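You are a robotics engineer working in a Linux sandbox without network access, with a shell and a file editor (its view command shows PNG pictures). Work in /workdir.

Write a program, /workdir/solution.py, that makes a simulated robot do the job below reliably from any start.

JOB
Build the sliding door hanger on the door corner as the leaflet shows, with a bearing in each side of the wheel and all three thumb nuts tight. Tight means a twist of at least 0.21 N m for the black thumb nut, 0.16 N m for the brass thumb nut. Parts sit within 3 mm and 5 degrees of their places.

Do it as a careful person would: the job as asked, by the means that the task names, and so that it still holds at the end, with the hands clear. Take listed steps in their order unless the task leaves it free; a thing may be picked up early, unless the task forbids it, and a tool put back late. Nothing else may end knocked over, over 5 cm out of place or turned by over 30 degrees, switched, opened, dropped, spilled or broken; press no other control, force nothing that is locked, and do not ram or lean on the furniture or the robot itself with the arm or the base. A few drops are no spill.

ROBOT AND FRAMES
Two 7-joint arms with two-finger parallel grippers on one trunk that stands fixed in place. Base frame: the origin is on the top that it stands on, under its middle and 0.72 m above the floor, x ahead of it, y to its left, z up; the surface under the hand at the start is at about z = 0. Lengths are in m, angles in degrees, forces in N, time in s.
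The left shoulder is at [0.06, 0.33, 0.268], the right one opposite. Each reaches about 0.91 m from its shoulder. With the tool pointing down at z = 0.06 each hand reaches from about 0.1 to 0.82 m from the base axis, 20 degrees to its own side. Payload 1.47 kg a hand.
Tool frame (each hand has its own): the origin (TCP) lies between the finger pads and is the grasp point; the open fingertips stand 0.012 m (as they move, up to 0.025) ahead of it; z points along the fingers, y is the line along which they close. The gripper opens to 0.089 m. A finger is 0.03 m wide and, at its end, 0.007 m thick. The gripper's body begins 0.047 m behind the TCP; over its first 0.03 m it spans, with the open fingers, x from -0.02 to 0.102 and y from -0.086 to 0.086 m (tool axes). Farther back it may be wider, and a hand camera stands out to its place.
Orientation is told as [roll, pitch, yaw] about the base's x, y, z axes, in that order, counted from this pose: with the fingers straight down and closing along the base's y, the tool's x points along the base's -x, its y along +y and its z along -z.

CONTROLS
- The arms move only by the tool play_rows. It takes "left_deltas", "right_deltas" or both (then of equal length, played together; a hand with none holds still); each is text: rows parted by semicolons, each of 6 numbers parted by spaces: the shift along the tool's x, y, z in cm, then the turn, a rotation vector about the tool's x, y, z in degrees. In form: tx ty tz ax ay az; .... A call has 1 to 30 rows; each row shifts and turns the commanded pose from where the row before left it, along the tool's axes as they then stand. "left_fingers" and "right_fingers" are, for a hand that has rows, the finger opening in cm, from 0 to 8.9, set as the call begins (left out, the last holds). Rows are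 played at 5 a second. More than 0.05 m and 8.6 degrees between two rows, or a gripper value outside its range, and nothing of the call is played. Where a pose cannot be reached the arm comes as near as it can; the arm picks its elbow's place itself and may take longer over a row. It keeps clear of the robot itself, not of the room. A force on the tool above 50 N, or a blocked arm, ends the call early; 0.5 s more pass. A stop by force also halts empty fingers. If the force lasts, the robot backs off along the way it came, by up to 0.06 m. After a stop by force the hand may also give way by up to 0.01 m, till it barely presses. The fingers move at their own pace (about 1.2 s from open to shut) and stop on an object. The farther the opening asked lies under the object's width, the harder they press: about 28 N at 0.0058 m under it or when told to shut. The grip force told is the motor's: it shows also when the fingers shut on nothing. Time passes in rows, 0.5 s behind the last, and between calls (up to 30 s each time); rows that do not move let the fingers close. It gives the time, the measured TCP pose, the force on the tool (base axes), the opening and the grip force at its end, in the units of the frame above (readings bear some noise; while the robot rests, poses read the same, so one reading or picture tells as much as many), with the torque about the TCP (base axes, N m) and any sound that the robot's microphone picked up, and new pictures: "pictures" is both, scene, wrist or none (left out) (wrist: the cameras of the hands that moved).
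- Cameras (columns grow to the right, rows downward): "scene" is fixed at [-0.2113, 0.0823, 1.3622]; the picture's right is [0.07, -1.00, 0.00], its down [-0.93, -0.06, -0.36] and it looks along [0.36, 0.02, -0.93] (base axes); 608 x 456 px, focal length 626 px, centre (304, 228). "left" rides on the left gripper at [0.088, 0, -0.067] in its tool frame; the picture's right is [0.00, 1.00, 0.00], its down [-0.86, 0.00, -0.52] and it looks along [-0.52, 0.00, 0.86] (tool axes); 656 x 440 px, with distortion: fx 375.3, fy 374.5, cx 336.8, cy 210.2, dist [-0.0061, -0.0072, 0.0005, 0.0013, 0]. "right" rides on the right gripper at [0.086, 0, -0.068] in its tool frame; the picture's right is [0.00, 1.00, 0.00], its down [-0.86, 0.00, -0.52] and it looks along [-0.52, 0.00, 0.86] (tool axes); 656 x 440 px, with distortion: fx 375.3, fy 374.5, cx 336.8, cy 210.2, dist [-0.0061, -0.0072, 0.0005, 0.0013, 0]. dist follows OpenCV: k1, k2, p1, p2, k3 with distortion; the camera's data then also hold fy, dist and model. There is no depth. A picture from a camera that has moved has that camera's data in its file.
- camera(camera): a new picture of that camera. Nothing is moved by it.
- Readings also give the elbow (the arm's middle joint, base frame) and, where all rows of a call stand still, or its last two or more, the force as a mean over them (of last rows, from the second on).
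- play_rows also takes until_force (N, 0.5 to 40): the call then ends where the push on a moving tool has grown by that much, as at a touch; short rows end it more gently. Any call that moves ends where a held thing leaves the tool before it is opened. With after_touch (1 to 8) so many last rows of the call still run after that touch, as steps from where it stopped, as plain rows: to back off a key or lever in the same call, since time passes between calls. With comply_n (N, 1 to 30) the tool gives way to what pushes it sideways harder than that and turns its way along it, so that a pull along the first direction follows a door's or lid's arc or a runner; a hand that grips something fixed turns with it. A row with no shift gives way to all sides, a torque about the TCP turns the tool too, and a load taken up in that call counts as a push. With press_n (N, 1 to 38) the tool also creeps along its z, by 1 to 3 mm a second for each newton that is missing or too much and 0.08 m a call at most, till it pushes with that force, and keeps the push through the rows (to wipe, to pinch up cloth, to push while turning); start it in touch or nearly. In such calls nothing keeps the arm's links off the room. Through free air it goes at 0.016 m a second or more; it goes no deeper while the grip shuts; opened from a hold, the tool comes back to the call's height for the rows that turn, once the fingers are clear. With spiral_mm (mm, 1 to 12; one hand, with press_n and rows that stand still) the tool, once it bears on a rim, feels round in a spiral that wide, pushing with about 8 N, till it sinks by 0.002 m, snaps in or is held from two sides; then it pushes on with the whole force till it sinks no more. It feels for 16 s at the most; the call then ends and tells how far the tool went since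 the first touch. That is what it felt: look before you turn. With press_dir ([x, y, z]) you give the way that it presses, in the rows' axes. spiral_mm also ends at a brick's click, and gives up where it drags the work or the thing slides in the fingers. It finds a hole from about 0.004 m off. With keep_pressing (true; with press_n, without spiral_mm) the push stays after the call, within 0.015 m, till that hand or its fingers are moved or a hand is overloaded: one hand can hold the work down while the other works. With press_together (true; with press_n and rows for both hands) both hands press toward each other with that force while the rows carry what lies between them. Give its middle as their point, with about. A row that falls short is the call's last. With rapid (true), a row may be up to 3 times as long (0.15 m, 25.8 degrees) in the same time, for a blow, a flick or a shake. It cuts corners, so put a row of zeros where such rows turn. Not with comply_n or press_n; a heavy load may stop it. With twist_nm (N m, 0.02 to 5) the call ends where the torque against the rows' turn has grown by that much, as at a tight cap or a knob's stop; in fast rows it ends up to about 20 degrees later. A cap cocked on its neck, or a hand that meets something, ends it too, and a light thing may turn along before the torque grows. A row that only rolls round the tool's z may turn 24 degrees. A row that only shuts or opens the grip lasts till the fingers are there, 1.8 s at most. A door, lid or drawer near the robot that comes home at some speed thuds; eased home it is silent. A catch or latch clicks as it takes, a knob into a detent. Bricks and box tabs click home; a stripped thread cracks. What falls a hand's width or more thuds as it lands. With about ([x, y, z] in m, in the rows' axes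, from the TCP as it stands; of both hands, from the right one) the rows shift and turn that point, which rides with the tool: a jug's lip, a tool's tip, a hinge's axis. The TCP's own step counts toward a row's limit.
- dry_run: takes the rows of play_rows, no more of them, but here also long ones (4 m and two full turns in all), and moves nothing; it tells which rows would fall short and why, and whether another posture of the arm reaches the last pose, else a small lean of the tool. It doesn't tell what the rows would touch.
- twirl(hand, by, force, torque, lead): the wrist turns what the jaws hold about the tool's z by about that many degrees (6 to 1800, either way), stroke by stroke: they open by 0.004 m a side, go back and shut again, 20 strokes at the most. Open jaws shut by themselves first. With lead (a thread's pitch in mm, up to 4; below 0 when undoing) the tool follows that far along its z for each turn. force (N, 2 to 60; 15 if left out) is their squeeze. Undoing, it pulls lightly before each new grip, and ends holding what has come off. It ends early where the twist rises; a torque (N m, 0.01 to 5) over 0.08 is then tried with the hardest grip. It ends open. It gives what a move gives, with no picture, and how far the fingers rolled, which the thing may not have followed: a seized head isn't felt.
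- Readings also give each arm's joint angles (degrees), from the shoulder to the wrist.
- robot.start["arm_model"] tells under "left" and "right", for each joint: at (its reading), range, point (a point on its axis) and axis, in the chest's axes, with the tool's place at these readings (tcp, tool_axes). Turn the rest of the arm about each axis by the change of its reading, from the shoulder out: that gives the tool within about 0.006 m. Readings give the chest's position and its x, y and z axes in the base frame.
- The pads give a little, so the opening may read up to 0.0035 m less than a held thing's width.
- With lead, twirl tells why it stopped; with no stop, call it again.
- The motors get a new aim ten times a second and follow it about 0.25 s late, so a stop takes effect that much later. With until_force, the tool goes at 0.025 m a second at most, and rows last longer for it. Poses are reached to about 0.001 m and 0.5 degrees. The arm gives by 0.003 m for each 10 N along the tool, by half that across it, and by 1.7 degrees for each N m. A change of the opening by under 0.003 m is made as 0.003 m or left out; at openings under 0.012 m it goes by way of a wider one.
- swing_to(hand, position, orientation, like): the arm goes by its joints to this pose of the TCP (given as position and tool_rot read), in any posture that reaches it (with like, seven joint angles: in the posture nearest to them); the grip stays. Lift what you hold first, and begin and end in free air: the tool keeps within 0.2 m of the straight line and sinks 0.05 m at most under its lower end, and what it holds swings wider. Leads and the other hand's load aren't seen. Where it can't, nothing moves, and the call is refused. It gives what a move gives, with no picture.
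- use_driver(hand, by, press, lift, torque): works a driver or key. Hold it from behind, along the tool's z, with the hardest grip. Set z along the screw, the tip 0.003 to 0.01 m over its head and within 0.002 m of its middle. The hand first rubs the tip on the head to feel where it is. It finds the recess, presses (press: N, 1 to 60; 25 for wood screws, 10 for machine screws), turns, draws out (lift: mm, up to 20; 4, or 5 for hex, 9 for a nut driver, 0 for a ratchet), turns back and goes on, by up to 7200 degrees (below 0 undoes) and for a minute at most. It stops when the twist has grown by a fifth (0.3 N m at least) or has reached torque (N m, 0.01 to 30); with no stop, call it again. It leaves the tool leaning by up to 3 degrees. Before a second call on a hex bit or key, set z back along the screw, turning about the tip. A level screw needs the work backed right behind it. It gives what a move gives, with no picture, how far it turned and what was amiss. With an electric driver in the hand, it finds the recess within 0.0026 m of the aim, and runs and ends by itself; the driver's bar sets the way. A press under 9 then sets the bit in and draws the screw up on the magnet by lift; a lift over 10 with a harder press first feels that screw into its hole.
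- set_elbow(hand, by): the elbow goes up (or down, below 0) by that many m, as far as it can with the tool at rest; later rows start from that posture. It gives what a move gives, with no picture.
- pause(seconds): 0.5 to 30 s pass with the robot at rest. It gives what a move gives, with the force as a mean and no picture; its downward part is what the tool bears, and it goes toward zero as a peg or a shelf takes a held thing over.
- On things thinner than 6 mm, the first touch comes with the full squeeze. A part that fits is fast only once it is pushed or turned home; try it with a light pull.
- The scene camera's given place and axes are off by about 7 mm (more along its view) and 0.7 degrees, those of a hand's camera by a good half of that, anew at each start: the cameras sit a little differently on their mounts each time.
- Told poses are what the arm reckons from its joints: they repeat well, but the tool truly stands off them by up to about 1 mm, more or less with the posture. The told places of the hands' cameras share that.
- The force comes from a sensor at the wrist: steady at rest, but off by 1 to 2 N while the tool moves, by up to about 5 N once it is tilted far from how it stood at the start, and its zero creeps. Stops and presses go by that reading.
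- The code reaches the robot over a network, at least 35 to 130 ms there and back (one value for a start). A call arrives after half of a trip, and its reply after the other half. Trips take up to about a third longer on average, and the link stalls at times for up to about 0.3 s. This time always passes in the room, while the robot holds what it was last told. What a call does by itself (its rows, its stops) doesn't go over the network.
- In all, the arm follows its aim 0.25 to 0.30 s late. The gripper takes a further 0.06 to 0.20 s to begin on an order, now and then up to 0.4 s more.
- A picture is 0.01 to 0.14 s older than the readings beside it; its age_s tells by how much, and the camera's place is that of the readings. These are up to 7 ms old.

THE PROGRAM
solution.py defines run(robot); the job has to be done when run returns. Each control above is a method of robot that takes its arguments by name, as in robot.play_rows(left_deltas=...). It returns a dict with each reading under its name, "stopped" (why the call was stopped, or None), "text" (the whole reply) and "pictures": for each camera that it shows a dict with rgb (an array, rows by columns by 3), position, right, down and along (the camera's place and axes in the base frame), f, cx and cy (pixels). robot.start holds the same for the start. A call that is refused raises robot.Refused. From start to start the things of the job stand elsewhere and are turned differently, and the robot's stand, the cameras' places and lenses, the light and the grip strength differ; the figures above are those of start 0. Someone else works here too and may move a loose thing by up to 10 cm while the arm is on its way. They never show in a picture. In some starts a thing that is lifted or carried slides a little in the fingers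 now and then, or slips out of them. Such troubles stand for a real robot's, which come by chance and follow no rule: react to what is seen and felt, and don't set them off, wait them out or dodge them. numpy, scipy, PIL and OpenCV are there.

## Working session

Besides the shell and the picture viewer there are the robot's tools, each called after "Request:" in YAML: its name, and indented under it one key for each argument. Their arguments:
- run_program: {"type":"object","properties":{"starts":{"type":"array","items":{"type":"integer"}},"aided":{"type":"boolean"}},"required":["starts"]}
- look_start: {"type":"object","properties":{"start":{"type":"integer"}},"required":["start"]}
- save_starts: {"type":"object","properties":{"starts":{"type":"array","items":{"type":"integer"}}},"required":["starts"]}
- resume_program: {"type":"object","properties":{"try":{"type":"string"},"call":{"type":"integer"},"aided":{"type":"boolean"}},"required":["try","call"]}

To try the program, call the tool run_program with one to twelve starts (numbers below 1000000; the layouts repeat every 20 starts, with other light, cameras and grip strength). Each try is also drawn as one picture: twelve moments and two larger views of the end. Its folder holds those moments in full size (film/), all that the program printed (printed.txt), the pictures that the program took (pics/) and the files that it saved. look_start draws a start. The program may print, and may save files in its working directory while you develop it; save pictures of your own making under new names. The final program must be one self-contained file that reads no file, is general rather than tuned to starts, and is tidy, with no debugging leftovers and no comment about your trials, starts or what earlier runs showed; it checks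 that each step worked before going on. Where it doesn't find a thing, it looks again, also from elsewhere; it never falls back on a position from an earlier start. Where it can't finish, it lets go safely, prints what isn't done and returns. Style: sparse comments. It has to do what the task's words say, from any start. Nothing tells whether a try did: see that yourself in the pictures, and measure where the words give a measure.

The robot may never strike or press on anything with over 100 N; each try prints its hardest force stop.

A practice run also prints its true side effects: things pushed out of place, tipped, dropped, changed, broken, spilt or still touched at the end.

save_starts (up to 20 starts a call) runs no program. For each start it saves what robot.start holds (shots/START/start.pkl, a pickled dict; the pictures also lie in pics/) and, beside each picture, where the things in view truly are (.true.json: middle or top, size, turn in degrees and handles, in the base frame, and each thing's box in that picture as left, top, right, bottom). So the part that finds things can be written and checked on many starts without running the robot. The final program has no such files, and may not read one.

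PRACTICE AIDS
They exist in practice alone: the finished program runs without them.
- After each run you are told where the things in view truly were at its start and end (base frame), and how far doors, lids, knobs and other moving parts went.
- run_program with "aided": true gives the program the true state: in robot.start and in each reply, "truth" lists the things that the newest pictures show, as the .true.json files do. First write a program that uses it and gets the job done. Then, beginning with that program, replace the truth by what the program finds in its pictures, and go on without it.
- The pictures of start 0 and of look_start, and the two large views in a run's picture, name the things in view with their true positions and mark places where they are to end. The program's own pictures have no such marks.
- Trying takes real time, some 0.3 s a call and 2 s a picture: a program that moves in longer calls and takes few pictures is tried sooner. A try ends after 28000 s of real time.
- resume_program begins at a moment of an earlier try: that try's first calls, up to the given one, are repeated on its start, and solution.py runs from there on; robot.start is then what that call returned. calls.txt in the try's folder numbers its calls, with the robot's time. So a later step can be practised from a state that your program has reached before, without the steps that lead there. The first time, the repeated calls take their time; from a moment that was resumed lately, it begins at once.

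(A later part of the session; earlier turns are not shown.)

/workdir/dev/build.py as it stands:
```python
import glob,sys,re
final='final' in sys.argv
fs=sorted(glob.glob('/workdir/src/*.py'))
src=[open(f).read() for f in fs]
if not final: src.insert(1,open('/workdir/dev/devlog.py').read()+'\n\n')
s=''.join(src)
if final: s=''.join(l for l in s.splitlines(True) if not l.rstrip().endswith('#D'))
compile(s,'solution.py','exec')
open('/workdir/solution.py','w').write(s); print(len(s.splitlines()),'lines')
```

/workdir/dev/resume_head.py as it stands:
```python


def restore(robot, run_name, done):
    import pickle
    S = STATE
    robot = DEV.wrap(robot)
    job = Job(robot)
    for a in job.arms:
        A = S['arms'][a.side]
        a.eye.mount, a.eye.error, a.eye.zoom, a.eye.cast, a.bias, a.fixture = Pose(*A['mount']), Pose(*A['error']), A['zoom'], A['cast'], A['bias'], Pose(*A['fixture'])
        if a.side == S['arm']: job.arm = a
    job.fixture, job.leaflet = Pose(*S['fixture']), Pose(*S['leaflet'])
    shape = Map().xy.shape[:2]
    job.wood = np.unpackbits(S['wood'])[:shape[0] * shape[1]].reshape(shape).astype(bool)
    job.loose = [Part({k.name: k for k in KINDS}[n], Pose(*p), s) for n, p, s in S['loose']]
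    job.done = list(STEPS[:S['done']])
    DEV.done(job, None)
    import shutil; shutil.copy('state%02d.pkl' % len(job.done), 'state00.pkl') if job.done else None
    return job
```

```bash
cd /workdir && cat src/30_find.py
```

```text
# ---- Finding the things

SURE, DOUBTFUL = 0.55, 0.33


def learn_cast(views):
    """Take the table top as neutral."""
    grid = Map(0.1, 0.62, -0.62, 0.62, 0.01).xy.reshape(-1, 2)
    samples = []
    for view in views:
        pixels = view.project(np.c_[grid, np.zeros(len(grid))])
        seen = (view.sample(view.usable, pixels, False) > 0) & (view.sample(view.image, pixels)[:, 1] > 80)
        samples.append(view.sample(np.dstack(view.chroma()), pixels)[seen])
    samples = np.vstack(samples)
    views[0].eye.cast += np.median(samples[samples.sum(1) < np.median(samples.sum(1))], axis=0)


def find_fixture(views):
    """A rough pose of the fixture, from its wooden board."""
    table = Map(cell=0.004)
    x0, x1, y0, y1 = BOARD
    score, middle = table.find_bar(table.blend(views, "wood", 0.025), np.array([x1 - x0, y1 - y0]) / 2, 0.016,
                                   range(-40, 41, 2))
    return middle @ level(-(x0 + x1) / 2, -(y0 + y1) / 2, 0)


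def calibrate(views, fixture):
    """Fit the fixture and this camera's seat together."""
    for view in views:
        view.fixture = fixture
    return fit(views, FIXTURE_EDGES, fixture, [0.01, 0.01, 0, 0, 0, 0.03], (14, 12, 10, 8, 6, 5, 4, 3, 2, 2, 1.5),
               eye_slack=[0.004, 0.004, 0.008] + [0.008] * 3 + [0.004])


def find_leaflet(views, fixture):
    rows, whole = leaflet_edges(rows_only=True), leaflet_edges()
    near = fixture.at[0] + BOARD[1]
    guesses = [scan(views, rows, level(near + 0.15, y, 0, yaw), lattice(0.145, 0.003, 0.1, 0.1))
               for y in (-0.2, 0.0, 0.2) for yaw in np.arange(-21, 22, 1.5)]
    guesses.sort(key=lambda guess: -guess[0])
    guesses = [scan(views, whole, pose, lattice(0.004, 0.002, 0.2, 0.002) @ pose.axes.T) for _, pose in guesses[:6]]
    pose = fit(views, whole, max(guesses, key=lambda guess: guess[0])[1], [0.01, 0.01, 0, 0, 0, 0.03])
    return pose, support(views, whole, pose)[0]


def leaflet_corners(leaflet):
    slope = np.tan(np.radians(LEAFLET_LEAN))
    return leaflet([(x, y, z) for y in (-LEAFLET_HALF, LEAFLET_HALF)
                    for x, z in ((0, 0), (LEAFLET_DEPTH, 0), (LEAFLET_TOP * slope, LEAFLET_TOP))])


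@dataclass(eq=False)
class Part:
    kind: Kind
    pose: Pose
    score: float

    @property
    def floor(self):
        """The height of its lowest point."""
        tilt = np.radians(self.pose.tilt)
        return max(0.0, self.pose.at[2] - self.kind.height / 2 * np.cos(tilt) - self.kind.radius * np.sin(tilt))

    def covers(self, points, margin):
        if self.kind is STRAP:
            return within(self.pose.inverse()(points), (-0.02, 0.02, -0.1225, 0.1225), margin)
        radius = 0.01 + 0.025 * (self.pose.tilt > 20) if self.kind is BOLT else self.kind.radius
        return np.linalg.norm((points - self.pose.at)[..., :2], axis=-1) < radius + margin


def outline(view, kind, pose, grow):
    """Points round the part's outline as this view sees it, moved outward by grow."""
    if kind is STRAP:
        return pose(path(box(-0.02 - grow, 0.02 + grow, -0.1225 - grow, 0.1225 + grow), 0.0, 0.02)[:, :3])
    if kind is BEARING:
        return pose(ring(0.0092 if grow < 0 else 0.014, kind.height / 2)[:, :3])
    rims = pose(np.vstack([ring(kind.radius + grow, kind.height / 2 - z, 32)[:, :3] for z in (0, kind.rim)]))
    return rims[np.argmax(view.project(rims) @ ring(1.0, 0.0)[:, :2].T, axis=0)]


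def colour_share(views, colour, kind, pose, grow):
    total, count = 0.0, 2.0
    for view in views:
        spots = outline(view, kind, pose, grow)
        pixels = view.project(spots)
        seen = (view.sample(view.usable, pixels, False) > 0) & ~view.behind_door(spots)
        total += view.sample(view.colour(colour), pixels)[seen].sum()
        count += seen.sum()
    return total / 255 / count


def colour_match(views, kind, pose):
    """How well the part's colour fills its outline and ends there."""
    if kind.colour == "steel":
        return (min(1.0, 2 * (1 - colour_share(views, "black", kind, pose, -0.002)))
                * (1 - colour_share(views, "red", kind, pose, -0.001)) ** 2)
    inside = min(1.0, colour_share(views, kind.colour, kind, pose, -0.006 if kind is STRAP else -0.002) / 0.8)
    if kind is STRAP or (kind.colour == "black" and pose.at[2] > BOARD_TOP + WHEEL.height):
        return inside
    return inside * (1 - colour_share(views, kind.colour, kind, pose, 0.003)) ** 2


def settle(views, kind, pose, slack, reaches=(2.5, 2, 1.5), frame=np.eye(3)):
    pose = fit(views, kind.edges, pose, slack, reaches, frame)
    return Part(kind, pose, support(views, kind.edges, pose)[0])


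def weighed(views, part):
    """The part with its score lowered for a wrong colour and for being barely in view."""
    in_view = min(1.0, support(views, part.kind.edges, part.pose)[1] / 70)
    return Part(part.kind, part.pose, part.score * in_view * colour_match(views, part.kind, part.pose))


def surest(parts):
    """Of the parts that claim the same place, the surest."""
    kept = []
    for part in sorted(parts, key=lambda part: -part.score):
        if part.score > DOUBTFUL and not any(other.covers(part.pose.at, 0.004) for other in kept):
            kept.append(part)
    return kept


def floors(kind, point, fixture):
    """The heights on which a part may stand at this place."""
    local = fixture.inverse()(point)
    heights = [] if within(local, BOARD, -0.012) else list(kind.stands_on)
    if within(local, BOARD, 0.008) and not within(local, DOOR, -0.012):
        heights.append(BOARD_TOP)
    if within(local, DOOR, 0.012):
        heights += [DOOR_TOP - 0.012, DOOR_TOP, DOOR_TOP + STRAP.height]
    return heights


def best_views(views, point, count):
    def worth(view):
        seen = view.sample(view.usable, view.project(point + lattice(0.015, 0.015)), False).mean()
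        return seen * (1 - view.behind_door(point[None])[0]) / np.linalg.norm(view.camera.at - point)
    return [view for view in sorted(views, key=worth, reverse=True)[:count] if worth(view) > 0]


def blobs(views, colour, table):
    """Places where something compact shows this colour."""
    found = []
    for z in (0.008, 0.023, 0.058):
        image = table.blend(views, colour, z)
        for radius in {"black": (0.014, 0.029), "brass": (0.015,)}.get(colour, (0.011,)):
            distance = np.linalg.norm(table.kernel(radius + 0.014), axis=2)
            inside, around = distance <= radius, (distance > radius + 0.004) & (distance < radius + 0.014)
            score = cv2.filter2D(image, -1, (inside / inside.sum() - around / around.sum()).astype(np.float32))
            peaks = (score >= cv2.dilate(score, np.ones((11, 11)))) & (score > (0.12 if radius < 0.012 else 0.25))
            found += [(value, np.r_[xy, z]) for value, xy in zip(score[peaks], table.xy[peaks])]
    kept = []
    for _, point in sorted(found, key=lambda item: -item[0]):
        if all(np.linalg.norm(point[:2] - other[:2]) > 0.014 for other in kept):
            kept.append(point)
    return kept[:50]


def standing(views, kind, point, fixture):
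    step = 0.0006 + 0.003 * min(np.linalg.norm(view.camera.at - point) for view in views)
    guesses = [scan(views, kind.edges, level(*point[:2], floor + kind.height / 2, yaw), lattice(0.016, step))
               for floor in floors(kind, point, fixture) for yaw in ((0, 20, 40) if kind is BOLT else (0,))]
    pose = max(guesses, key=lambda guess: guess[0])[1]
    return settle(views, kind, pose, [0.003, 0.003, 0.0005, 0, 0, 0.3 if kind is BOLT else 0])


def tipped(views, kind, point, fixture):
    guesses = []
    for floor in {min(floors(kind, point, fixture)), max(floors(kind, point, fixture))}:
        for tilt in (86,) if kind is BOLT else (15, 30, 45, 65, 90):
            rise = 0.007 if kind is BOLT else (kind.radius * np.sin(np.radians(tilt))
                                               + (kind.rim - kind.height / 2) * np.cos(np.radians(tilt)))
            for heading in range(0, 360, 6 if kind is BOLT else 24):
                pose = Pose(np.r_[point[:2], floor + max(rise, kind.height / 2 * (kind is not BOLT))],
                            turn("yz", (tilt, heading)))
                guesses.append(scan(views, kind.edges, pose, lattice(0.03 if kind is BOLT else 0.012, 0.002)))
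    guesses.sort(key=lambda guess: -guess[0])
    parts = [settle(views, kind, pose, [0.003] * 3 + [0.2] * 3, (4, 3, 2.5, 2, 1.5)) for _, pose in guesses[:4]]
    return max(parts, key=lambda part: part.score)


def sight(view, part):
    """The part as one close view shows it, near where it is thought to be."""
    kind = part.kind
    if kind is STRAP:
        return settle([view], kind, part.pose, [0.003, 0.003, 0.0005, 0.01, 0.01, 0.03], (6, 4, 2.5, 1.5, 1.5))
    turns = range(-25, 35, 5) if kind is BOLT else (0,)
    guesses = [scan([view], kind.edges, part.pose @ level(0, 0, 0, yaw), lattice(0.005, 0.0004)) for yaw in turns]
    lean = 0.05 if part.pose.tilt > 8 else 0.0
    slack = [0.002, 0.002, 0.0003, lean, lean, 0.1 if kind is BOLT else 0]
    return settle([view], kind, max(guesses, key=lambda guess: guess[0])[1], slack)


def in_hand(view, held):
    """The held part's pose in the tool's frame, which may have slid or turned about the closing line."""
    kind, tool = held.kind, view.tool

    def refit(grip, slack):
        part = settle([view], kind, tool @ grip, slack, (3, 2.5, 2, 1.5), tool.axes)
        return Part(kind, tool.inverse() @ part.pose, part.score)
    return refit(held.pose, [0.0005, 0.0001, 0.0001, 0, 0.002, 0.05 if kind is BOLT else 0.001])


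def on_post(view, kind, expected):
    """The part at its place, scored by its outer rims alone, since the post would pass for its bore."""
    pose, rims = fit([view], kind.edges, expected, [0.0005, 0.0005, 0.002, 0, 0, 0], (5, 3, 2, 1.5)), kind.edges
    if kind not in (BOLT, STRAP):
        rims = rims[np.hypot(rims[:, 0], rims[:, 1]) > 0.7 * kind.radius]
    return Part(kind, pose, support([view], rims, pose)[0])


def find_strap(views, table):
    parts = []
    for floor in (REST_TOP, DOOR_TOP):
        _, middle = table.find_bar(table.blend(views, "black", floor + 0.003), (0.02, 0.1225), 0.012, range(0, 180, 3))
        near = best_views(views, middle.at + UP * floor, 6)
        for flip in (0, 180) if near else ():
            pose = middle @ level(0, 0, floor + STRAP.height / 2, flip)
            part = settle(near, STRAP, pose, [0.005, 0.005, 0.005, 0.05, 0.05, 0.1], (9, 7, 5, 3, 2, 1.5))
            middle_hole = support(near, STRAP.edges[-32:-16], part.pose)[0]
            parts.append(weighed(near, Part(STRAP, part.pose, part.score * (0.8 + 0.2 * middle_hole))))
    return sorted(parts, key=lambda part: -part.score)[:1]


def find_parts(views, table, fixture, tipped_kind=None):
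    """All that looks like a part, the surest first; one kind may also be sought tipped over."""
    parts = find_strap(views, table)
    for colour in ("black", "brass", "red", "steel"):
        for point in blobs(views, colour, table):
            near = best_views(views, point, 5)
            kinds = [kind for kind in KINDS if kind.colour == colour and kind is not STRAP and near]
            found = [weighed(near, standing(near, kind, point, fixture)) for kind in kinds]
            if all(part.score < SURE for part in found):
                found += [weighed(near, tipped(near, kind, point, fixture)) for kind in kinds if kind is tipped_kind]
            parts += found
    return surest(parts)
```

```bash
cd /workdir && cat src/40_arm.py src/45_plan.py
```

```text
# ---- The arms


class Setback(Exception):
    """Something went wrong that another try may mend."""


def hand_pose(at, yaw, lean=0.0):
    return Pose(np.array(at, float), turn("yz", (lean, yaw)) @ FINGERS_DOWN)


class Arm:
    def __init__(self, robot, side, readings):
        self.robot, self.side, self.readings = robot, side, readings
        self.sign = 1 if side == "left" else -1
        self.bias = np.zeros(3)
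        self.fixture = None
        self.sightings = []
        picture = robot.camera(camera=side)["pictures"][side]
        self.eye = Eye(self.pose.inverse() @ told_place(picture))

    def read(self, name):
        return np.array(self.readings[f"{self.side}_{name}"])

    @property
    def pose(self):
        return Pose(self.read("position") + self.bias, turn("xyz", self.read("tool_rot")) @ FINGERS_DOWN)

    @property
    def opening(self):
        return float(self.read("opening"))

    def holds(self, kind):
        return self.read("finger_force") > 8 and -0.0045 < self.opening - 2 * kind.radius < 0.0025

    def look(self):
        picture = self.robot.camera(camera=self.side)["pictures"][self.side]
        view = View(picture, self.eye, self.opening, self.fixture)
        DEV.picture(self, view, picture)  #D
        self.sightings.append((self.pose.shifted(-self.bias), view.told))
        return view

    def learn_mount(self):
        """Tell the constant offset of the position reading from the camera's place on the tool."""
        terms = np.vstack([np.c_[tool.axes, np.eye(3)[:, :2]] for tool, _ in self.sightings])
        offsets = np.concatenate([camera.at - tool.at for tool, camera in self.sightings])
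        solution = np.linalg.lstsq(terms, offsets, rcond=None)[0]
        axes = Rotation.from_matrix([tool.axes.T @ camera.axes for tool, camera in self.sightings]).mean()
        self.eye.mount, self.bias = Pose(solution[:3], axes.as_matrix()), np.r_[solution[3:], 0]

    def command(self, control, **arguments):
        """Run a control and tell why it stopped early, if it did."""
        try:
            reply = getattr(self.robot, control)(**arguments)
        except self.robot.Refused as refusal:
            raise Setback(f"{control} was refused: {refusal}") from refusal
        self.readings.update(reply)
        DEV.command(self, control, arguments, reply)  #D
        return reply["stopped"]

    def rows(self, poses):
        steps = [before.inverse() @ after for before, after in zip([self.pose] + poses, poses)]
        rows = [np.r_[100 * step.at, Rotation.from_matrix(step.axes).as_rotvec(degrees=True)] for step in steps]
        return {f"{self.side}_deltas": ";".join(" ".join(f"{value:.4f}" for value in row) for row in rows)}

    def play(self, poses, opening=None, **options):
        if opening is not None:
            options[f"{self.side}_fingers"] = 100 * float(np.clip(opening, 0, 0.089))
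        for first in range(0, len(poses), 30):
            stopped = self.command("play_rows", **self.rows(poses[first:first + 30]), **options)
            if stopped:
                return stopped
        return None

    def set_fingers(self, opening):
        return self.play([self.pose] * 2, opening)

    def polar(self, pose):
        """Reach, azimuth and height about the shoulder; roll, lean and the wrist's turn from that azimuth."""
        offset = pose.at - SHOULDER[self.side]
        roll, lean, yaw = Rotation.from_matrix(pose.axes @ FINGERS_DOWN).as_euler("xyz", degrees=True)
        azimuth = bearing_of(offset)
        return np.array([np.hypot(*offset[:2]), azimuth, pose.at[2], roll, lean, (yaw - azimuth) % 360])

    def from_polar(self, reach, azimuth, z, roll, lean, wrist):
        return Pose(SHOULDER[self.side] * [1, 1, 0] + turn("z", azimuth) @ [reach, 0, z],
                    turn("xyz", (roll, lean, wrist + azimuth)) @ FINGERS_DOWN)

    def arc(self, start, end):
        """Poses that swing round the shoulder and keep the wrist within its range."""
        a, b = self.polar(start), self.polar(end)
        change = b - a
        length = np.linalg.norm([change[0], np.radians(change[1]) * max(a[0], b[0]), change[2]])
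        angle = abs(change[1] + change[5]) + np.hypot(change[3], change[4])
        count = int(max(length / 0.04, angle / 7.5)) + 1
        return [self.from_polar(*(a + change * (k + 1) / count)) for k in range(count)]

    @staticmethod
    def line(start, end, step=0.03, angle_step=7.5):
        rotation = Rotation.from_matrix(end.axes @ start.axes.T).as_rotvec()
        shift = end.at - start.at
        count = int(max(np.linalg.norm(shift) / step, np.degrees(np.linalg.norm(rotation)) / angle_step)) + 1
        return [Pose(start.at + shift * k / count, spin(rotation * k / count) @ start.axes)
                for k in range(1, count + 1)]

    def may_reach(self, pose):
        return (0.15 < self.wrist_distance(pose) < 0.63 and 25 < self.polar(pose)[5] < 335
                and self.from_other_shoulder(pose) > 0.19)

    def wrist_distance(self, pose):
        to_shoulder = SHOULDER[self.side] - pose([0, 0, -0.247])
        sideways = to_shoulder - pose.axes[:, 2] * (to_shoulder @ pose.axes[:, 2])
        return np.linalg.norm(to_shoulder - 0.076 * sideways / np.linalg.norm(sideways))

    def from_other_shoulder(self, pose):
        return np.linalg.norm((pose.at - SHOULDER[self.side] * [1, -1, 1])[:2])

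    def reaches(self, poses):
        """Whether a dry run along these poses keeps up with all of them."""
        stride = len(poses) // 29 + 1
        try:
            reply = self.robot.dry_run(**self.rows(poses[::-stride][::-1]))
        except self.robot.Refused:
            return False
        DEV.log("dry", self.side, poses[-1].at, self.polar(poses[-1])[3:], reply["text"][:110])  #D
        return "would fall short" not in reply["text"]

    def follow(self, poses, opening=None):
        stopped = self.play(poses + poses[-1:], opening)
        if stopped:
            raise Setback(stopped)
        if np.linalg.norm(self.pose.at - poses[-1].at) > 0.008:
            raise Setback(f"the {self.side} hand fell short of its aim")

    def move(self, target, step=0.03):
        self.follow(self.line(self.pose, target, step))

    def rise(self, height):
        """Draw back along the fingers up to this height."""
        if self.pose.at[2] < height - 0.002:
            self.move(self.pose @ level(0, 0, (height - self.pose.at[2]) / min(-0.7, self.pose.axes[2, 2])))

    def steer(self, target, point):
        """The target for a fine move: it leaves a small lean alone, since the joints stick, and aims a tool point."""
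        axes = self.pose.axes
        if axes[:, 2] @ target.axes[:, 2] < np.cos(np.radians(1.0)):
            return target
        axes = turn("z", self.polar(target)[[1, 5]].sum() - self.polar(self.pose)[[1, 5]].sum()) @ axes
        return Pose(target(point) - axes @ point, axes)

    def feel(self, target, force, step=0.001):
        """Move gently until something pushes back; tells whether it did."""
        stopped = self.play(self.line(self.pose, target, step), until_force=force)
        if stopped and "left the tool" in stopped:
            raise Setback(stopped)
        return bool(stopped)

    def ease(self, free_force):
        """Give way until the tool bears no more than it did in free air."""
        for _ in range(5):
            load = self.read("force") - free_force
            if np.linalg.norm(load) < 1.8:
                return
            self.play([self.pose.shifted(np.clip(0.0004 * load, -0.003, 0.003))] * 2)

    def roll_to(self, wrist):
        here = self.polar(self.pose)
        turns = np.linspace(here[5], wrist, int(abs(wrist - here[5]) / 22) + 2)[1:]
        self.follow([self.from_polar(*here[:5], turned) for turned in turns])

    def swing(self, target):
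        """Go by the joints into the plain elbow-up posture."""
        _, azimuth, _, roll, lean, wrist = self.polar(target)
        stopped = self.command("swing_to", hand=self.side, position=list(target.at),
                               orientation=[roll, lean, wrap(wrist + azimuth)],
                               like=[-self.sign * azimuth, 5, 0, 120, 0, 55, self.sign * (wrist - 180)])
        if stopped:
            raise Setback(stopped)

    @property
    def parking(self):
        return self.from_polar(0.40, self.sign * 35, 0.25, 0, 0, 180)


# ---- Keeping clear of things

MARGINS = (0.001, 0.002, 0.004, 0.008, 0.016)


def hand_points(opening, width):
    """Points on the underside of the hand, with the space that the fingers sweep as they close to width."""
    def sheet(xs, ys, z):
        return [(x, side * y, z) for x in xs for y in ys for side in (-1, 1)]
    across, tip = np.linspace(-0.015, 0.015, 9), tip_length(width)
    return np.array(sheet(across, np.linspace(width / 2, opening / 2 + 0.007, 5), tip)
                    + sheet(across, [opening / 2 + 0.014], tip - 0.02)
                    + sheet(across, [opening / 2 + 0.024], tip - 0.045)
                    + sheet(np.linspace(-0.022, 0.022, 6), np.linspace(0, 0.086, 11), -0.04)
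                    + sheet(np.linspace(0.03, 0.104, 10), np.linspace(0, 0.05, 7), -0.04)
                    + sheet([-0.045, 0.115], np.linspace(0, 0.05, 4), -0.075) + sheet([-0.055, 0.07], [0, 0.05], -0.2))


class Terrain:
    """A height map of all that stands on the table."""

    def __init__(self, fixture, leaflet, wood, parts):
        self.map = Map()
        self.spots = spots = np.dstack([self.map.xy, np.zeros_like(wood)])
        local = fixture.inverse()(spots)
        layers = [TRAY_TOP * wood, BOARD_TOP * within(local, BOARD), DOOR_TOP * within(local, DOOR)]
        layers += [(POST_TOP + 0.001) * (np.hypot(local[..., 0], local[..., 1] - y) < 0.006) for y in POSTS]
        layers += [(2 * part.pose.at[2] - part.floor) * part.covers(spots, 0.0) for part in parts]
        if leaflet is not None:
            local = leaflet.inverse()(spots)
            slope = np.clip((local[..., 0] + 0.006) / np.tan(np.radians(LEAFLET_LEAN)), 0, LEAFLET_TOP + 0.005)
            layers.append(slope * within(local, (0, LEAFLET_DEPTH, -LEAFLET_HALF, LEAFLET_HALF), 0.006))
        layers += [0.05 * (np.linalg.norm(self.map.xy - at[:2], axis=2) < 0.066)
                   for at in (*SHOULDER.values(), np.zeros(3))]
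        self.heights = np.max(layers, axis=0).astype(np.float32)
        self.grown = {}

    def headroom(self, points, margin):
        """How far the points stay above whatever lies within margin of them."""
        if margin not in self.grown:
            size = 2 * int(margin / self.map.cell) + 1
            self.grown[margin] = cv2.dilate(self.heights, cv2.getStructuringElement(cv2.MORPH_ELLIPSE, (size, size)))
        cells = np.round((points[:, :2] - self.map.corner) / self.map.cell).astype(int)
        cells = np.clip(cells, 0, np.array(self.heights.shape) - 1)
        return np.min(points[:, 2] - self.grown[margin][cells[:, 0], cells[:, 1]])

    def leeway(self, points):
        """The widest margin that the points keep from everything, 0 if they touch something."""
        return max([0.0] + [margin for margin in MARGINS if self.headroom(points, margin) > -0.0001])

    def free_spots(self, clearance):
        """Places on the bare table in front of the robot, the roomiest first."""
        room = cv2.distanceTransform((self.heights == 0).astype(np.uint8), cv2.DIST_L2, 5)[::10, ::10] * self.map.cell
        spots = self.spots[::10, ::10]
        usable = within(spots, (0.17, 0.50, -0.44, 0.44)) & (room > clearance)
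        return spots[usable][np.argsort(-room[usable])]


def fitting_bite(part, lean, bite):
    """Only the pegs leave room under a part, and leaning fingers need all of a low part's height."""
    if abs(part.floor - PEG_SEAT) < 0.003:
        return bite
    low = part.pose.at[2] - part.floor < 0.01 and part.kind is not STRAP
    return 0.0003 if (lean and low) or part.pose.tilt > 20 else max(bite, 0.0003)


def grasp_pose(part, yaw, lean, bite):
    """The tool's pose with its lowest fingertip corner just above the floor; leaning, it holds near that corner."""
    kind, axes = part.kind, hand_pose((0, 0, 0), yaw, lean).axes
    aim = part.pose([0, 0, 0.015 if kind is BOLT and part.pose.tilt < 20 else 0])
    corner_height, slope = part.floor + fitting_bite(part, lean, bite), max(abs(axes[2, 0]), 1e-6)
    inset = (aim[2] - corner_height) * (0.45 / slope + 0.55 * slope)
    aim = aim + np.sign(axes[2, 0]) * max(0.0, 0.015 - inset) * axes[:, 0]
    corner = aim[2] + tip_length(2 * kind.radius) * axes[2, 2] - 0.015 * slope
    return Pose(aim + axes[:, 2] * (corner_height - corner) / axes[2, 2], axes)


def grasp_turns(part):
    """Pairs of yaw and lean at which the fingers close squarely on the part."""
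    if part.kind is STRAP:
        return [(part.pose.yaw + side, lean) for side in (90, 270) for lean in (0, -8, 8, -13, 13, -18, 18, -23, 23)]
    if part.pose.tilt < 8:
        return [(yaw, lean) for yaw in range(0, 360, 10) for lean in (0, -8, -15, -20, -25, -30, -34)]
    heading = bearing_of(part.pose.axes[:, 2])
    return [(heading + side, lean) for side in (0, 180) for lean in range(-30, 61, 5)]
```

```bash
cd /workdir && cat src/50_job.py | head -330
```

```text
# ---- The job


@dataclass(eq=False)
class Step:
    """One part's place on the fixture: heights are those of its underside."""
    kind: Kind
    along: float
    seat: float
    bite: float  # how far above the underside the fingertips hold it
    ledge: float = 0.0  # where the fingertips come to rest
    tight: float = 0.0
    pitch_mm: float = 0.0

    @property
    def entry(self):
        return BOARD_TOP if self.kind is BOLT else POST_TOP + 0.001 * (self.along < POSTS[1])

    @property
    def yaws(self):
        return range(0, 360, {BOLT: 60, STRAP: 360}.get(self.kind, 15))

    def pose(self, fixture, underside, yaw=0.0):
        return fixture @ level(0, self.along, underside + self.kind.height / 2, yaw)


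STEPS = (Step(BOLT, 0.0, POCKET_FLOOR, 0.030),
         Step(BEARING, 0.0, 0.0195, 0.002),
         Step(WHEEL, 0.0, 0.0205, 0.004),
         Step(BEARING, 0.0, 0.035, 0.004, ledge=0.0425),
         Step(SPACER, 0.0, 0.043, 0.002),
         Step(STRAP, 0.0975, DOOR_TOP, 0.001),
         Step(BRASS_WASHER, 0.0, 0.058, -0.0025, ledge=0.058),
         *(Step(BLACK_WASHER, y, 0.058, -0.0025, ledge=0.058) for y in POSTS[1:]),
         *(Step(BLACK_NUT, y, 0.061, 0.004, tight=0.21, pitch_mm=1.25) for y in POSTS[1:]),
         Step(BRASS_NUT, 0.0, 0.061, 0.004, tight=0.16, pitch_mm=1.5))

# Stations to look from: x, y toward the arm's own side, and the wrist turns taken there.
ROUND = (45, 135, 225, 315)
SURVEY = ((0.32, 0.42, ROUND), (0.34, 0.11, ROUND[::-1]), (0.47, 0.08, (180,)), (0.23, 0.13, (150, 230)))
WIDE_SURVEY = tuple((x, y, (60, 180, 300)) for x, y in ((0.22, 0.58), (0.48, 0.52), (0.50, 0.28), (0.28, 0.28),
                                                        (0.46, 0.04), (0.22, 0.04)))
LOOKOUT, LOW_TRAVEL, TRIES = 0.30, 0.105, 9
PECKS = 0.00035 * np.array([(0, 0), (-2, 0), (2, 0), (-1, 2), (-1, -2), (1, 2), (1, -2), (-4, 0), (4, 0)])


class Unfinished(Exception):
    """The job cannot go on."""


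class Job:
    def __init__(self, robot):
        readings = dict(robot.start)
        self.arms = [Arm(robot, side, readings) for side in SHOULDER]
        self.arm = self.fixture = self.leaflet = self.wood = self.held = self.last_place = None
        self.loose, self.done, self.at_post = [], [], False

    def terrain(self, without=None):
        built = [Part(step.kind, step.pose(self.fixture, step.seat), 1.0) for step in self.done]
        return Terrain(self.fixture, self.leaflet, self.wood, built + [p for p in self.loose if p is not without])

    def body(self, opening):
        """The points of the hand, and of what it holds, that must stay clear of things."""
        points = hand_points(opening, opening)
        return points if self.held is None else np.vstack([points, self.held.pose(self.held.kind.edges[:, :3])])

    def route(self, target, opening):
        """The lowest way across that clears everything."""
        arm, terrain, body = self.arm, self.terrain(), self.body(opening)
        for height in np.arange(LOW_TRAVEL, LOOKOUT + 0.03, 0.02):
            start, end = (pose.shifted(UP * max(0, height - pose.at[2])) for pose in (arm.pose, target))
            across = arm.arc(start, end)
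            swept = [pose for a, b in zip([start] + across, across) for pose in arm.line(a, b, 0.012)]
            if terrain.headroom(np.vstack([pose(body) for pose in swept]), 0.008) > 0.012:
                break
        return arm.line(arm.pose, start) + across + arm.line(end, target, 0.02)

    def travel(self, target, opening=None):
        self.arm.follow(self.route(target, opening or self.arm.opening), opening)

    def engage(self, arm):
        """Park the other arm, so that this one has the table to itself."""
        if self.arm not in (arm, None):
            if self.fixture is None:
                self.arm.follow(self.arm.arc(self.arm.pose, self.arm.parking))
            else:
                self.travel(self.arm.parking)
            self.arm.swing(self.arm.parking)
        self.arm = arm

    # -- Looking

    def look_round(self, at, wrists):
        arm, views = self.arm, []
        first = hand_pose(at, wrists[0] + bearing_of(np.array(at) - SHOULDER[arm.side]))
        if self.wood is None:
            arm.rise(min(at[2], LOOKOUT))
            arm.follow(arm.arc(arm.pose, first))
        else:
            self.travel(first, 0.089)
        for wrist in wrists:
            if views:
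                arm.roll_to(wrist)
            views.append(arm.look())
        return views

    def tour(self, stations):
        views = []
        for arm in sorted(self.arms, key=lambda arm: arm is not self.arm):
            self.engage(arm)
            for x, y, wrists in stations:
                views += self.look_round((x, arm.sign * y, LOOKOUT), wrists)
        return views

    def survey(self):
        """Find the fixture, the leaflet and the parts, and calibrate both cameras on the fixture."""
        for arm in self.arms[::-1]:
            arm.swing(arm.from_polar(0.29, arm.sign * 23, 0.32, 0, 0, 90))
        views = self.tour(SURVEY)
        for arm in self.arms:
            arm.learn_mount()
            learn_cast([view for view in views if view.eye is arm.eye])
        if not self.calibrate(views, find_fixture(views)):
            views += self.tour(WIDE_SURVEY)
            if not self.calibrate(views, find_fixture(views)):
                raise Unfinished("the door corner was not found")
        self.leaflet = find_leaflet(views, self.fixture)[0]
        self.take_stock(views)
        for arm in sorted(self.arms, key=lambda arm: arm is not self.arm):
            self.engage(arm)
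            views += self.look_round(self.fixture([0, 0.07, 0.16]), (300, 220, 140, 60))
        self.calibrate(views, self.fixture)
        DEV.survey(self, views)  #D

    def calibrate(self, views, guess):
        fits = []
        for arm in self.arms:
            own = [view for view in views if view.eye is arm.eye]
            fits.append(calibrate(own, guess))
            if support(own, FIXTURE_EDGES, fits[-1])[0] < 0.45:
                return False
        for arm, pose in zip(self.arms, fits):
            arm.fixture = pose
        self.fixture = level(*(fits[0].at + fits[1].at) / 2, (fits[0].yaw + fits[1].yaw) / 2)
        return True

    def is_loose(self, part):
        """False for what is already on the fixture, and for the fixture's own screws and studs."""
        spot = self.fixture.inverse()(part.pose.at)
        if any(np.hypot(*(spot[:2] - fixed)) < 0.008 for fixed in SCREWS):
            return False
        taken = {step.along for step in self.done} | set(POSTS[1:])
        return all(np.hypot(spot[0], spot[1] - y) > 0.01 for y in taken)

    def take_stock(self, views, near=None, tipped_kind=None):
        """Bring the list of loose parts up to date, near one place or all over the table."""
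        for view in views:
            view.mask_fingers(0.003)
            view.mask(leaflet_corners(self.leaflet))
        table = Map() if near is None else Map(near[0] - 0.24, near[0] + 0.24, near[1] - 0.24, near[1] + 0.24)
        found = list(filter(self.is_loose, find_parts(views, table, self.fixture, tipped_kind)))
        older = [Part(part.kind, part.pose, 0.9 * part.score) for part in self.loose if near is not None]
        self.loose = surest(found + older)
        table = Map()
        spots = np.dstack([table.xy, np.zeros(table.xy.shape[:2])])
        if near is None:
            self.wood = table.blend(views, "wood", TRAY_TOP) > 0.6
        self.wood &= ~within(self.fixture.inverse()(spots), BOARD, 0.03)
        for part in found:
            self.wood &= ~(part.covers(spots, 0.012) & (part.floor < 0.005))
        DEV.stock(self, found)  #D

    def look_near(self, place):
        arm = min(self.arms, key=lambda arm: np.linalg.norm(place - SHOULDER[arm.side]) - 0.2 * (arm is self.arm))
        self.engage(arm)
        reach, azimuth = arm.polar(hand_pose(place, 0))[:2]
        azimuth = np.clip(azimuth, -70, 70)
        return self.look_round(arm.from_polar(np.clip(reach, 0.22, 0.56), azimuth, 0.25, 0, 0, 180).at, (80, 180, 280))

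    def locate(self, kind):
        """The likeliest loose part of this kind; the search widens until there is one."""
        def best(least):
            parts = [part for part in self.loose if part.kind is kind and part.score > least]
            return max(parts, key=lambda part: part.score, default=None)
        place, self.last_place = self.last_place, None
        if place is not None:
            views = self.look_near(place)
            self.take_stock(views, place)
            if not best(0.48):
                self.take_stock(views, place, kind)
        for stations in (SURVEY, WIDE_SURVEY):
            if not best(DOUBTFUL):
                self.take_stock(self.tour(stations), tipped_kind=kind)
        if not best(DOUBTFUL):
            raise Unfinished(f"no {kind.name} was found")
        return best(DOUBTFUL)

    def confirm(self, part):
        """Check from close by that the part is there, and where exactly."""
        view = self.arm.look()
        seen = sight(view, part)
        DEV.fit("confirm", view, seen, part)  #D
        if seen.score < 0.42:
            self.loose.remove(part)
            self.last_place = part.pose.at
            raise Setback("it is not where it was seen")
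        part.pose = seen.pose

    # -- Picking up and setting down

    def grasps(self, part, step):
        """Cost, arm, yaw, lean and opening of each grasp that fits; roomy and upright ones cost least."""
        terrain, width = self.terrain(part), 2 * part.kind.radius
        for yaw, lean in grasp_turns(part):
            pose = grasp_pose(part, yaw, lean, step.bite)
            arms = [arm for arm in self.arms if arm.may_reach(pose)]
            if not arms:
                continue
            line_of_sight = np.linspace(pose([0.087, 0, -0.1]), part.pose.at + UP * 0.004, 12)[:-1]
            cost = 30 * (terrain.headroom(line_of_sight, 0.004) < 0)
            if part.pose.tilt < 8:
                cost += (70 + abs(lean)) * bool(lean)
            else:
                cost += abs(lean) + 120 * abs(pose.axes[:, 0] @ part.pose.axes[:, 2])
            rooms = [(0.06 / min(0.008, leeway) + extra, width + slack) for slack, extra in ((0.014, 0), (0.007, 10))
                     if (leeway := terrain.leeway(pose(hand_points(width + slack, width))))]
            for arm in arms if rooms else ():
                mounts = any(arm.may_reach(step.pose(self.fixture, step.entry, turned) @ part.pose.inverse() @ pose)
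                             for turned in step.yaws)
                yield cost + min(rooms)[0] + self.strain(arm, pose) + 100 * (not mounts), arm, yaw, lean, min(rooms)[1]

    def choose_grasp(self, part, step):
        options, misses = list(self.grasps(part, step)), dict.fromkeys(self.arms, 0)
        while options and sum(misses.values()) < 80:
            option = min(options, key=lambda option: option[0] + 20 * (misses[option[1]] // 5))
            options.remove(option)
            _, arm, yaw, lean, opening = option
            self.engage(arm)
            pose = grasp_pose(part, yaw, lean, step.bite)
            above = pose @ level(0, 0, -0.09)
            if arm.reaches(self.route(above, opening) + arm.line(above, pose) + [pose.shifted(UP * 0.008)]):
                DEV.log("grasp", part.kind.name, part.pose.at, arm.side, yaw, lean, opening, "cost", _, list(misses.values()))  #D
                return yaw, lean, opening
            misses[arm] += 1
        self.loose.remove(part)
        raise Setback("no hand can get at it")

    def strain(self, arm, pose):
        reach, *_, wrist = arm.polar(pose)
        crowding = max(0, 0.26 - arm.from_other_shoulder(pose)) + 2 * max(0, 0.17 - arm.wrist_distance(pose))
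        return 12 * ((wrist - 180) / 150) ** 2 + 100 * max(0, reach - 0.5) + 600 * crowding + 4 * (arm is not self.arm)

    def pick(self, part, step):
        kind = part.kind
        yaw, lean, opening = self.choose_grasp(part, step)
        bite = fitting_bite(part, lean, step.bite)
        arm, first_yaw, top = self.arm, part.pose.yaw, 2 * (part.pose.at[2] - part.floor) - bite

        def aim(back):
            follow = wrap(part.pose.yaw - first_yaw) if kind is STRAP else 0.0
            return grasp_pose(part, yaw + follow, lean, bite) @ level(0, 0, -back)
        self.travel(aim(0.09), opening)
        self.confirm(part)
        arm.move(aim(top + 0.025))
        self.confirm(part)
        arm.move(aim(top + 0.006), 0.004)
        self.last_place = part.pose.at
        self.loose.remove(part)
        on_floor = abs(bite) < 0.0005
        if arm.feel(arm.steer(aim(-0.003 * on_floor), [0, 0, 0.022]), 4, 0.001 if on_floor else 0.0015):
            if arm.pose.at[2] > aim(0).at[2] + 0.003:
                raise Setback("the fingers met something on their way down")
            arm.move(arm.pose.shifted(UP * (0.0006 if on_floor else 0.0015)))
        arm.set_fingers(2 * kind.radius - 0.008)
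        if not arm.holds(kind):
            raise Setback("the fingers did not close on it")
        grip = arm.pose.inverse() @ part.pose
        self.held = Part(kind, Pose(grip.at * [1, 0, 1], grip.axes), part.score)
        if kind is not BOLT and part.pose.tilt < 8:
            quarter = 90 * round(grip.yaw / 90) if kind is STRAP else 0
            self.held.pose.axes = hand_pose((0, 0, 0), 0, lean).axes.T @ turn("z", -quarter)
        lifted = arm.pose.shifted(UP * 0.008)
        arm.follow(arm.line(arm.pose, lifted, 0.003) + arm.line(lifted, lifted @ level(0, 0, -0.05), 0.015))
        self.check_grip()

    def check_grip(self):
        """Measure how the part now sits between the fingers."""
        arm, kind = self.arm, self.held.kind
        if not arm.holds(kind):
            raise Setback("it slipped from the fingers")
        view = arm.look()
        view.fixture = None
        seen = in_hand(view, self.held)
        DEV.fit("held", view, Part(kind, view.tool @ seen.pose, seen.score), Part(kind, view.tool @ self.held.pose, 0))  #D
        self.held = seen

    @property
    def underside(self):
        return (self.arm.pose @ self.held.pose).at[2] - self.held.kind.height / 2

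    @property
    def is_askew(self):
        """Whether the held part sits too slanted in the fingers to be mounted."""
        return self.held.pose.tilt > (26 if self.held.kind is STRAP else 7)

    def release(self):
        arm = self.arm
        arm.set_fingers(arm.opening + 0.010)
        self.held = None
        arm.follow(arm.line(arm.pose, arm.pose @ level(0, 0, -0.075), 0.015))

    def set_down(self):
        """Stand the held part upright on a free spot, from where it can be taken squarely."""
        arm, kind, terrain = self.arm, self.held.kind, self.terrain()
        grip = self.held.pose.inverse()
        hand = hand_points(2 * kind.radius + 0.01, 2 * kind.radius) + [0, 0, -0.002]
        options = []
        for spot in terrain.free_spots(0.05)[:150]:
            for yaw in range(0, 360, 20):
                wanted = level(*spot[:2], kind.height / 2, yaw)
                pose = wanted @ grip
                upright = hand_pose(wanted.at + UP * 0.02, arm.polar(pose)[1] + 180)
                if arm.may_reach(pose) and arm.may_reach(upright) and arm.polar(upright)[0] > 0.26:
                    options.append((self.strain(arm, pose) + 30 * np.linalg.norm(pose.at - arm.pose.at), wanted))
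        options.sort(key=lambda option: option[0])
        for _, wanted in options:
            pose = wanted @ grip
            above = pose.shifted(UP * 0.012)
            if (terrain.leeway(above(hand)) >= 0.016 and terrain.leeway(above(self.body(arm.opening))) >= 0.016
                    and arm.reaches(self.route(above, arm.opening) + [pose])):
```

```bash
cd /workdir && cat src/50_job.py | tail -n +331
```

```text
                break
        else:
            raise Unfinished(f"there is no free spot for the {kind.name}")
        self.travel(above)
        arm.feel(pose.shifted(UP * -0.008), 3)
        place = (arm.pose @ self.held.pose).at
        self.loose.append(Part(kind, Pose(np.r_[place[:2], kind.height / 2], wanted.axes), 1.0))
        self.last_place = None
        self.release()

    # -- Building

    def mounting_yaw(self, step):
        """The part's turn at its place that suits the hand best."""
        arm, terrain, options = self.arm, self.terrain(), []
        for yaw in step.yaws:
            pose = step.pose(arm.fixture, step.entry, yaw) @ self.held.pose.inverse()
            if arm.may_reach(pose) and terrain.leeway(pose(hand_points(arm.opening + 0.01, arm.opening)[-200:])):
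                options.append((abs(wrap(pose.yaw - arm.fixture.yaw - 180)) / 15 + self.strain(arm, pose), yaw))
        if not options:
            raise Setback("the hand cannot bring it to its place this way round")
        return min(options)[1]

    def mount(self, step):
        """Bring the held part onto its post, or into its pocket, and down to its seat."""
        arm, yaw, aside = self.arm, self.mounting_yaw(step), np.zeros(3)

        def aim(underside, fine=True):
            target = step.pose(arm.fixture, underside, yaw).shifted(aside) @ self.held.pose.inverse()
            return arm.steer(target, self.held.pose([0, 0, -step.kind.height / 2])) if fine else target

        def is_in():
            return self.underside < step.entry - (0.002 if step.tight else 0.003)
        self.travel(aim(step.entry + 0.015, fine=False))
        free_force, self.at_post = arm.read("force"), True
        for number, peck in enumerate(np.tile(PECKS, (3, 1))):
            if number % len(PECKS) == 0:
                arm.rise(aim(step.entry + 0.013).at[2])
                self.check_grip()
                if self.is_askew:
                    raise Setback("it has turned in the fingers")
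            arm.rise(aim(step.entry + 0.003).at[2])
            aside = turn("z", arm.pose.yaw) @ np.r_[peck, 0] * -1
            arm.move(aim(step.entry + 0.003), 0.001)
            for force in (3, 5):
                if not is_in():
                    arm.feel(aim(step.entry - 0.007), force, 0.0008)
                    DEV.log("entry", step.kind.name, number, "under", self.underside - step.entry, "off", (arm.pose.at - aim(0).at)[:2])  #D
            if not is_in() and (step.kind is BOLT or number == 2 * len(PECKS) - 1):
                self.feel_for_hole(8, 3, free_force)
                DEV.log("spiral", step.kind.name, "under", self.underside - step.entry, "off", (arm.pose.at - aim(0).at)[:2])  #D
            if is_in():
                break
        else:
            raise Setback("it does not go in")
        self.last_place = step.pose(arm.fixture, 0).at
        if step.tight:
            self.tighten(step)
        else:
            self.lower(step, aim, free_force)
        self.release()

    def feel_for_hole(self, force, width_mm, free_force):
        arm = self.arm
        stopped = arm.play([arm.pose] * 2, press_n=force, spiral_mm=width_mm, press_dir=list(-arm.pose.axes[2]))
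        if stopped and "left the tool" in stopped:
            raise Setback(stopped)
        arm.ease(free_force)

    def lower(self, step, aim, free_force):
        arm = self.arm
        fingertips = arm.pose.at[2] - tip_length(arm.opening)
        goal = max(step.seat, step.ledge - (fingertips - self.underside))
        if self.underside > goal + 0.014:
            arm.feel(aim(goal + 0.01), 5, 0.003)
        for force in (4, 7, 10, 14):
            if self.underside > goal + 0.0008:
                arm.feel(aim(goal - 0.001 - 0.0004 * force), force)
            DEV.log("lower", step.kind.name, "short", self.underside - goal, "off", (arm.pose.at - aim(0).at)[:2])  #D
            if force > 4 and self.underside > goal + 0.0018:
                self.feel_for_hole(force + 2, 1.5, free_force)
            if self.underside < goal + 0.0018:
                return arm.ease(free_force)
        raise Setback("it sticks above its seat")

    def over_post(self, step, fingertips, yaw):
        post = min(POSTS, key=lambda along: abs(along - step.along))
        return hand_pose(self.arm.fixture([0, post, fingertips + tip_length(2 * step.kind.radius)]), yaw)

    def tighten(self, step):
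        """Run the nut down in short bouts, setting the hand back on it between them, until it proves tight."""
        arm, self.held, reserve = self.arm, None, 0.10
        for bout in range(1, 10):
            stopped = arm.command("twirl", hand=arm.side, by=800, lead=step.pitch_mm, torque=0.08)
            DEV.log("twirl", step.kind.name, "off", arm.pose.at - self.over_post(step, step.seat + step.bite, 0).at, stopped)  #D
            if stopped and "twist" not in stopped:
                raise Setback(stopped)
            if stopped:
                arm.roll_to(230)
            to_go = 0 if stopped else max(0.0, 0.007 - 0.0022 * step.pitch_mm * bout)
            arm.move(self.over_post(step, step.seat + step.bite + to_go, arm.pose.yaw), 0.001)
            if stopped and self.withstands(step.kind, step.tight + reserve):
                return
            reserve = max(0.025, reserve - 0.025 * bool(stopped))
        raise Setback("it does not get tight")

    def withstands(self, kind, torque):
        """Turn the nut on with the hardest grip; tells whether the twist rose to this torque.

        The jaws shut within the same call, so that the twist is counted from nought.
        """
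        arm, opening = self.arm, self.arm.opening
        stopped = arm.play([arm.pose @ level(0, 0, 0, 2.5 * max(0, row - 4)) for row in range(30)], 0, twist_nm=torque)
        on_nut = arm.holds(kind)
        DEV.log("twist", kind.name, torque, on_nut, arm.polar(arm.pose)[5], stopped)  #D
        arm.set_fingers(opening)
        return bool(on_nut and stopped and "torque" in stopped)

    def mend(self, step):
        """Press down a part that was left short of its seat, or go on tightening a nut."""
        arm, kind, self.at_post = self.arm, step.kind, False
        if kind is BOLT:
            return
        opening, height = (2 * kind.radius + 0.014, step.bite + 0.003) if step.tight else (0.014, kind.height - 0.001)
        self.travel(self.over_post(step, POST_TOP + 0.02, 180), opening)
        arm.feel(self.over_post(step, step.seat + height, 180), 6, 0.002)
        if step.tight:
            arm.set_fingers(2 * kind.radius - 0.008)
            if not arm.holds(kind):
                raise Setback("it is not on its post")
            self.tighten(step)
        self.release()

    def is_seated(self, step):
        """Look whether the part sits at its place, from other sides too if need be."""
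        arm = self.arm
        expected = step.pose(arm.fixture, step.seat)
        for side in (None, 180, 240, 130):
            if side:
                self.travel(hand_pose(expected.at * [1, 1, 0] + UP * 0.135, side), 0.06)
            view = arm.look()
            seen = on_post(view, step.kind, expected)
            DEV.fit("seated", view, seen, Part(step.kind, expected, 0))  #D
            if seen.score > (0.3 if step.seat > DOOR_TOP else 0.42) and abs(seen.pose.at[2] - expected.at[2]) < 0.0025:
                return True
        return False

    def back_off(self):
        """Lift clear after a setback, and put down whatever is still held."""
        arm = self.arm
        if self.held is not None and not arm.holds(self.held.kind):
            self.last_place, self.held = arm.pose.at * [1, 1, 0], None
        if self.held is None and arm.read("finger_force") > 8:
            arm.set_fingers(arm.opening + 0.012)
        arm.rise(0.135)
        if self.held is not None:
            self.set_down()
            self.at_post = False

    def carry_out(self, step):
        for _ in range(TRIES):
            try:
                self.back_off()
                if self.at_post:
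                    self.mend(step)
                else:
                    self.pick(self.locate(step.kind), step)
                    if self.is_askew:
                        continue
                    self.mount(step)
                if not self.is_seated(step):
                    raise Setback("it is not seen at its place")
                self.last_place, self.at_post = None, False
                self.done.append(step)
                DEV.done(self, step)  #D
                return
            except Setback as setback:
                print(f"{step.kind.name}: {setback}")
                DEV.log("SETBACK", step.kind.name, setback)  #D
        raise Unfinished(f"the {step.kind.name} could not be fitted")

    def withdraw(self):
        """Leave both hands empty and clear of the work."""
        try:
            if self.wood is not None:
                self.back_off()
                self.travel(self.arm.parking, 0.089)
        except (Setback, Unfinished) as trouble:
            print(f"The hand could not be parked: {trouble}")

    def build(self):
        try:
            if self.wood is None:
                self.survey()
            for step in STEPS[len(self.done):]:
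                self.carry_out(step)
            print("The hanger is built and its three thumb nuts are tight.")
        except (Setback, Unfinished) as trouble:
            print(f"Stopped: {trouble}. Not fitted: {', '.join(step.kind.name for step in STEPS[len(self.done):])}.")
        self.withdraw()


def run(robot):
    robot = DEV.wrap(robot)  #D
    Job(robot).build()
```

```bash
cd /workdir && cat dev/devlog.py && cat dev/sum.sh && cat dev/resume.py && ls runs | tail -15
```

```text
import pickle, time, traceback
class _Dev:
    names={'axle bolt':'axle bolt','bearing':'ball bearing','wheel':'grooved wheel','spacer':'steel spacer','strap':'hanger strap'}
    def __init__(s): s.f=None; s.n=0; s.clock=0; s.truth=None; s.t0=time.time()
    def wrap(s,robot):
        s.f=open('log.txt','w'); dev=s
        class W:
            def __getattr__(w,k):
                a=getattr(robot,k)
                if k in('start','Refused'): return a
                def call(**kw):
                    try: r=a(**kw)
                    finally: dev.n+=1
                    dev.clock=r.get('clock',dev.clock)
                    if k=='camera': dev.truth=r.get('truth')
                    return r
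                return call
        return W()
    def fmt(s,x):
        if isinstance(x,np.ndarray): return '['+' '.join(s.fmt(float(v)) for v in x.ravel())+']'
        if isinstance(x,(float,np.floating)): return '%.4f'%x if abs(x)<1 else '%.1f'%x
        return str(x).replace('\n',' | ')
    def log(s,*a):
        s.f.write('%d %.0f '%(s.n,s.clock)+' '.join(s.fmt(x) for x in a)+'\n'); s.f.flush()
    def picture(s,arm,view,picture):
        view.n=s.n; view.truth=s.truth; view.side=arm.side
        pickle.dump(dict(side=arm.side,opening=view.opening,truth=s.truth,meta={k:v for k,v in picture.items() if k!='rgb'}),open('v%04d.pkl'%s.n,'wb'))
    def command(s,arm,control,a,r):
        if control=='pause': return
        h=arm.side; extra=[l for l in r['text'].split('\n') if not l.startswith(('left_','right_','chest','clock','right joints','left joints','truth'))]
        s.log(' cmd',h[0],control,{k:(v if not isinstance(v,(str,list)) or k=='hand' else v.count(';')+1) for k,v in a.items() if k!='hand'},arm.pose.at,r[h+'_tool_rot'],'F',r[h+'_force'],'o',r[h+'_opening'],r[h+'_finger_force'],'j',[round(j) for j in r[h+'_joint angles']],'STOP' if r['stopped'] else '',' | '.join(extra)[:400])
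    def true(s,part,truth):
        T=[t for t in truth or [] if t['name']==s.names.get(part.kind.name,part.kind.name)]
        if not T: return ''
        t=min(T,key=lambda t:np.linalg.norm(part.pose.at-t['centre']))
        return 'err %s tilt %s'%(np.round((part.pose.at-t['centre'])*1e3,1),t['tilt'])+(' dyaw %.1f'%wrap(part.pose.yaw-t['yaw']-90,60 if part.kind is BOLT else 360) if part.kind in(BOLT,STRAP) else '')
    def fit(s,tag,view,seen,old):
        d=(seen.pose.at-old.pose.at)
        if tag=='held': d=view.tool.axes.T@d
        s.log(tag,seen.kind.name,'v%d'%view.n,'score %.2f'%seen.score,'moved',np.round(d*1e3,1).tolist(),'tilt %.1f'%seen.pose.tilt,s.true(seen,view.truth))
        pickle.dump((tag,seen.kind.name,(seen.pose.at,seen.pose.axes),(old.pose.at,old.pose.axes)),open('f%04d.pkl'%view.n,'wb'))
    def stock(s,job,found):
        s.log('stock',[(p.kind.name,np.round(p.pose.at,3).tolist(),round(p.pose.tilt),round(float(p.score),2)) for p in found])
    def state(s,job):
        P=lambda p:(p.at,p.axes)
        return dict(arms={a.side:dict(mount=P(a.eye.mount),error=P(a.eye.error),zoom=a.eye.zoom,cast=a.eye.cast,bias=a.bias,fixture=P(a.fixture)) for a in job.arms},fixture=P(job.fixture),leaflet=P(job.leaflet),wood=np.packbits(job.wood),loose=[(p.kind.name,P(p.pose),p.score) for p in job.loose],done=len(job.done),arm=job.arm.side,n=s.n)
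    def survey(s,job,views):
        for a in job.arms: s.log('survey',a.side,'fixture',a.fixture.at,'%.2f'%a.fixture.yaw,'eye',a.eye.error.at,'zoom',a.eye.zoom-1,'bias',a.bias,'support',support([v for v in views if v.eye is a.eye],FIXTURE_EDGES,a.fixture)[0])
        s.log('leaflet',job.leaflet.at,job.leaflet.yaw); s.done(job,None)
    def done(s,job,step):
        s.log('DONE',len(job.done),step and step.kind.name,'real %d'%(time.time()-s.t0)); pickle.dump(s.state(job),open('state%02d.pkl'%len(job.done),'wb'))
DEV=_Dev()
#!/bin/bash
# sum.sh runprefix : one block per start
for d in /workdir/runs/$1*; do echo "== $(basename $d) $(grep DONE $d/log.txt | tail -1)"; grep -h 'SETBACK\|spiral \|entry .* [1-9][0-9]* under' $d/log.txt | grep -v ' cmd ' | cut -c1-${2:-130}; done
# resume.py run done [body.py] : dev build that goes on from a saved state; prints the call to resume at
import sys,pickle,subprocess,base64,zlib
run,done=sys.argv[1],int(sys.argv[2])
subprocess.run(['python','/workdir/dev/build.py'])
raw=open('/workdir/runs/%s/state%02d.pkl'%(run,done),'rb').read()
body=open(sys.argv[3]).read() if len(sys.argv)>3 else '''
def run(robot):
    restore(robot,0,0).build()
'''
open('/workdir/solution.py','a').write('\nimport base64,zlib\nSTATE=pickle.loads(zlib.decompress(base64.b64decode(%r)))\n'%base64.b64encode(zlib.compress(raw))+open('/workdir/dev/resume_head.py').read()+'\n'+body)
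print('resume at call',pickle.loads(raw)['n'])
018_start130
018_start134
018_start138
019_start103
020_start103
021_start148
021_start149
021_start150
021_start151
021_start152
021_start153
021_start155
021_start156
021_start157
021_start159
```

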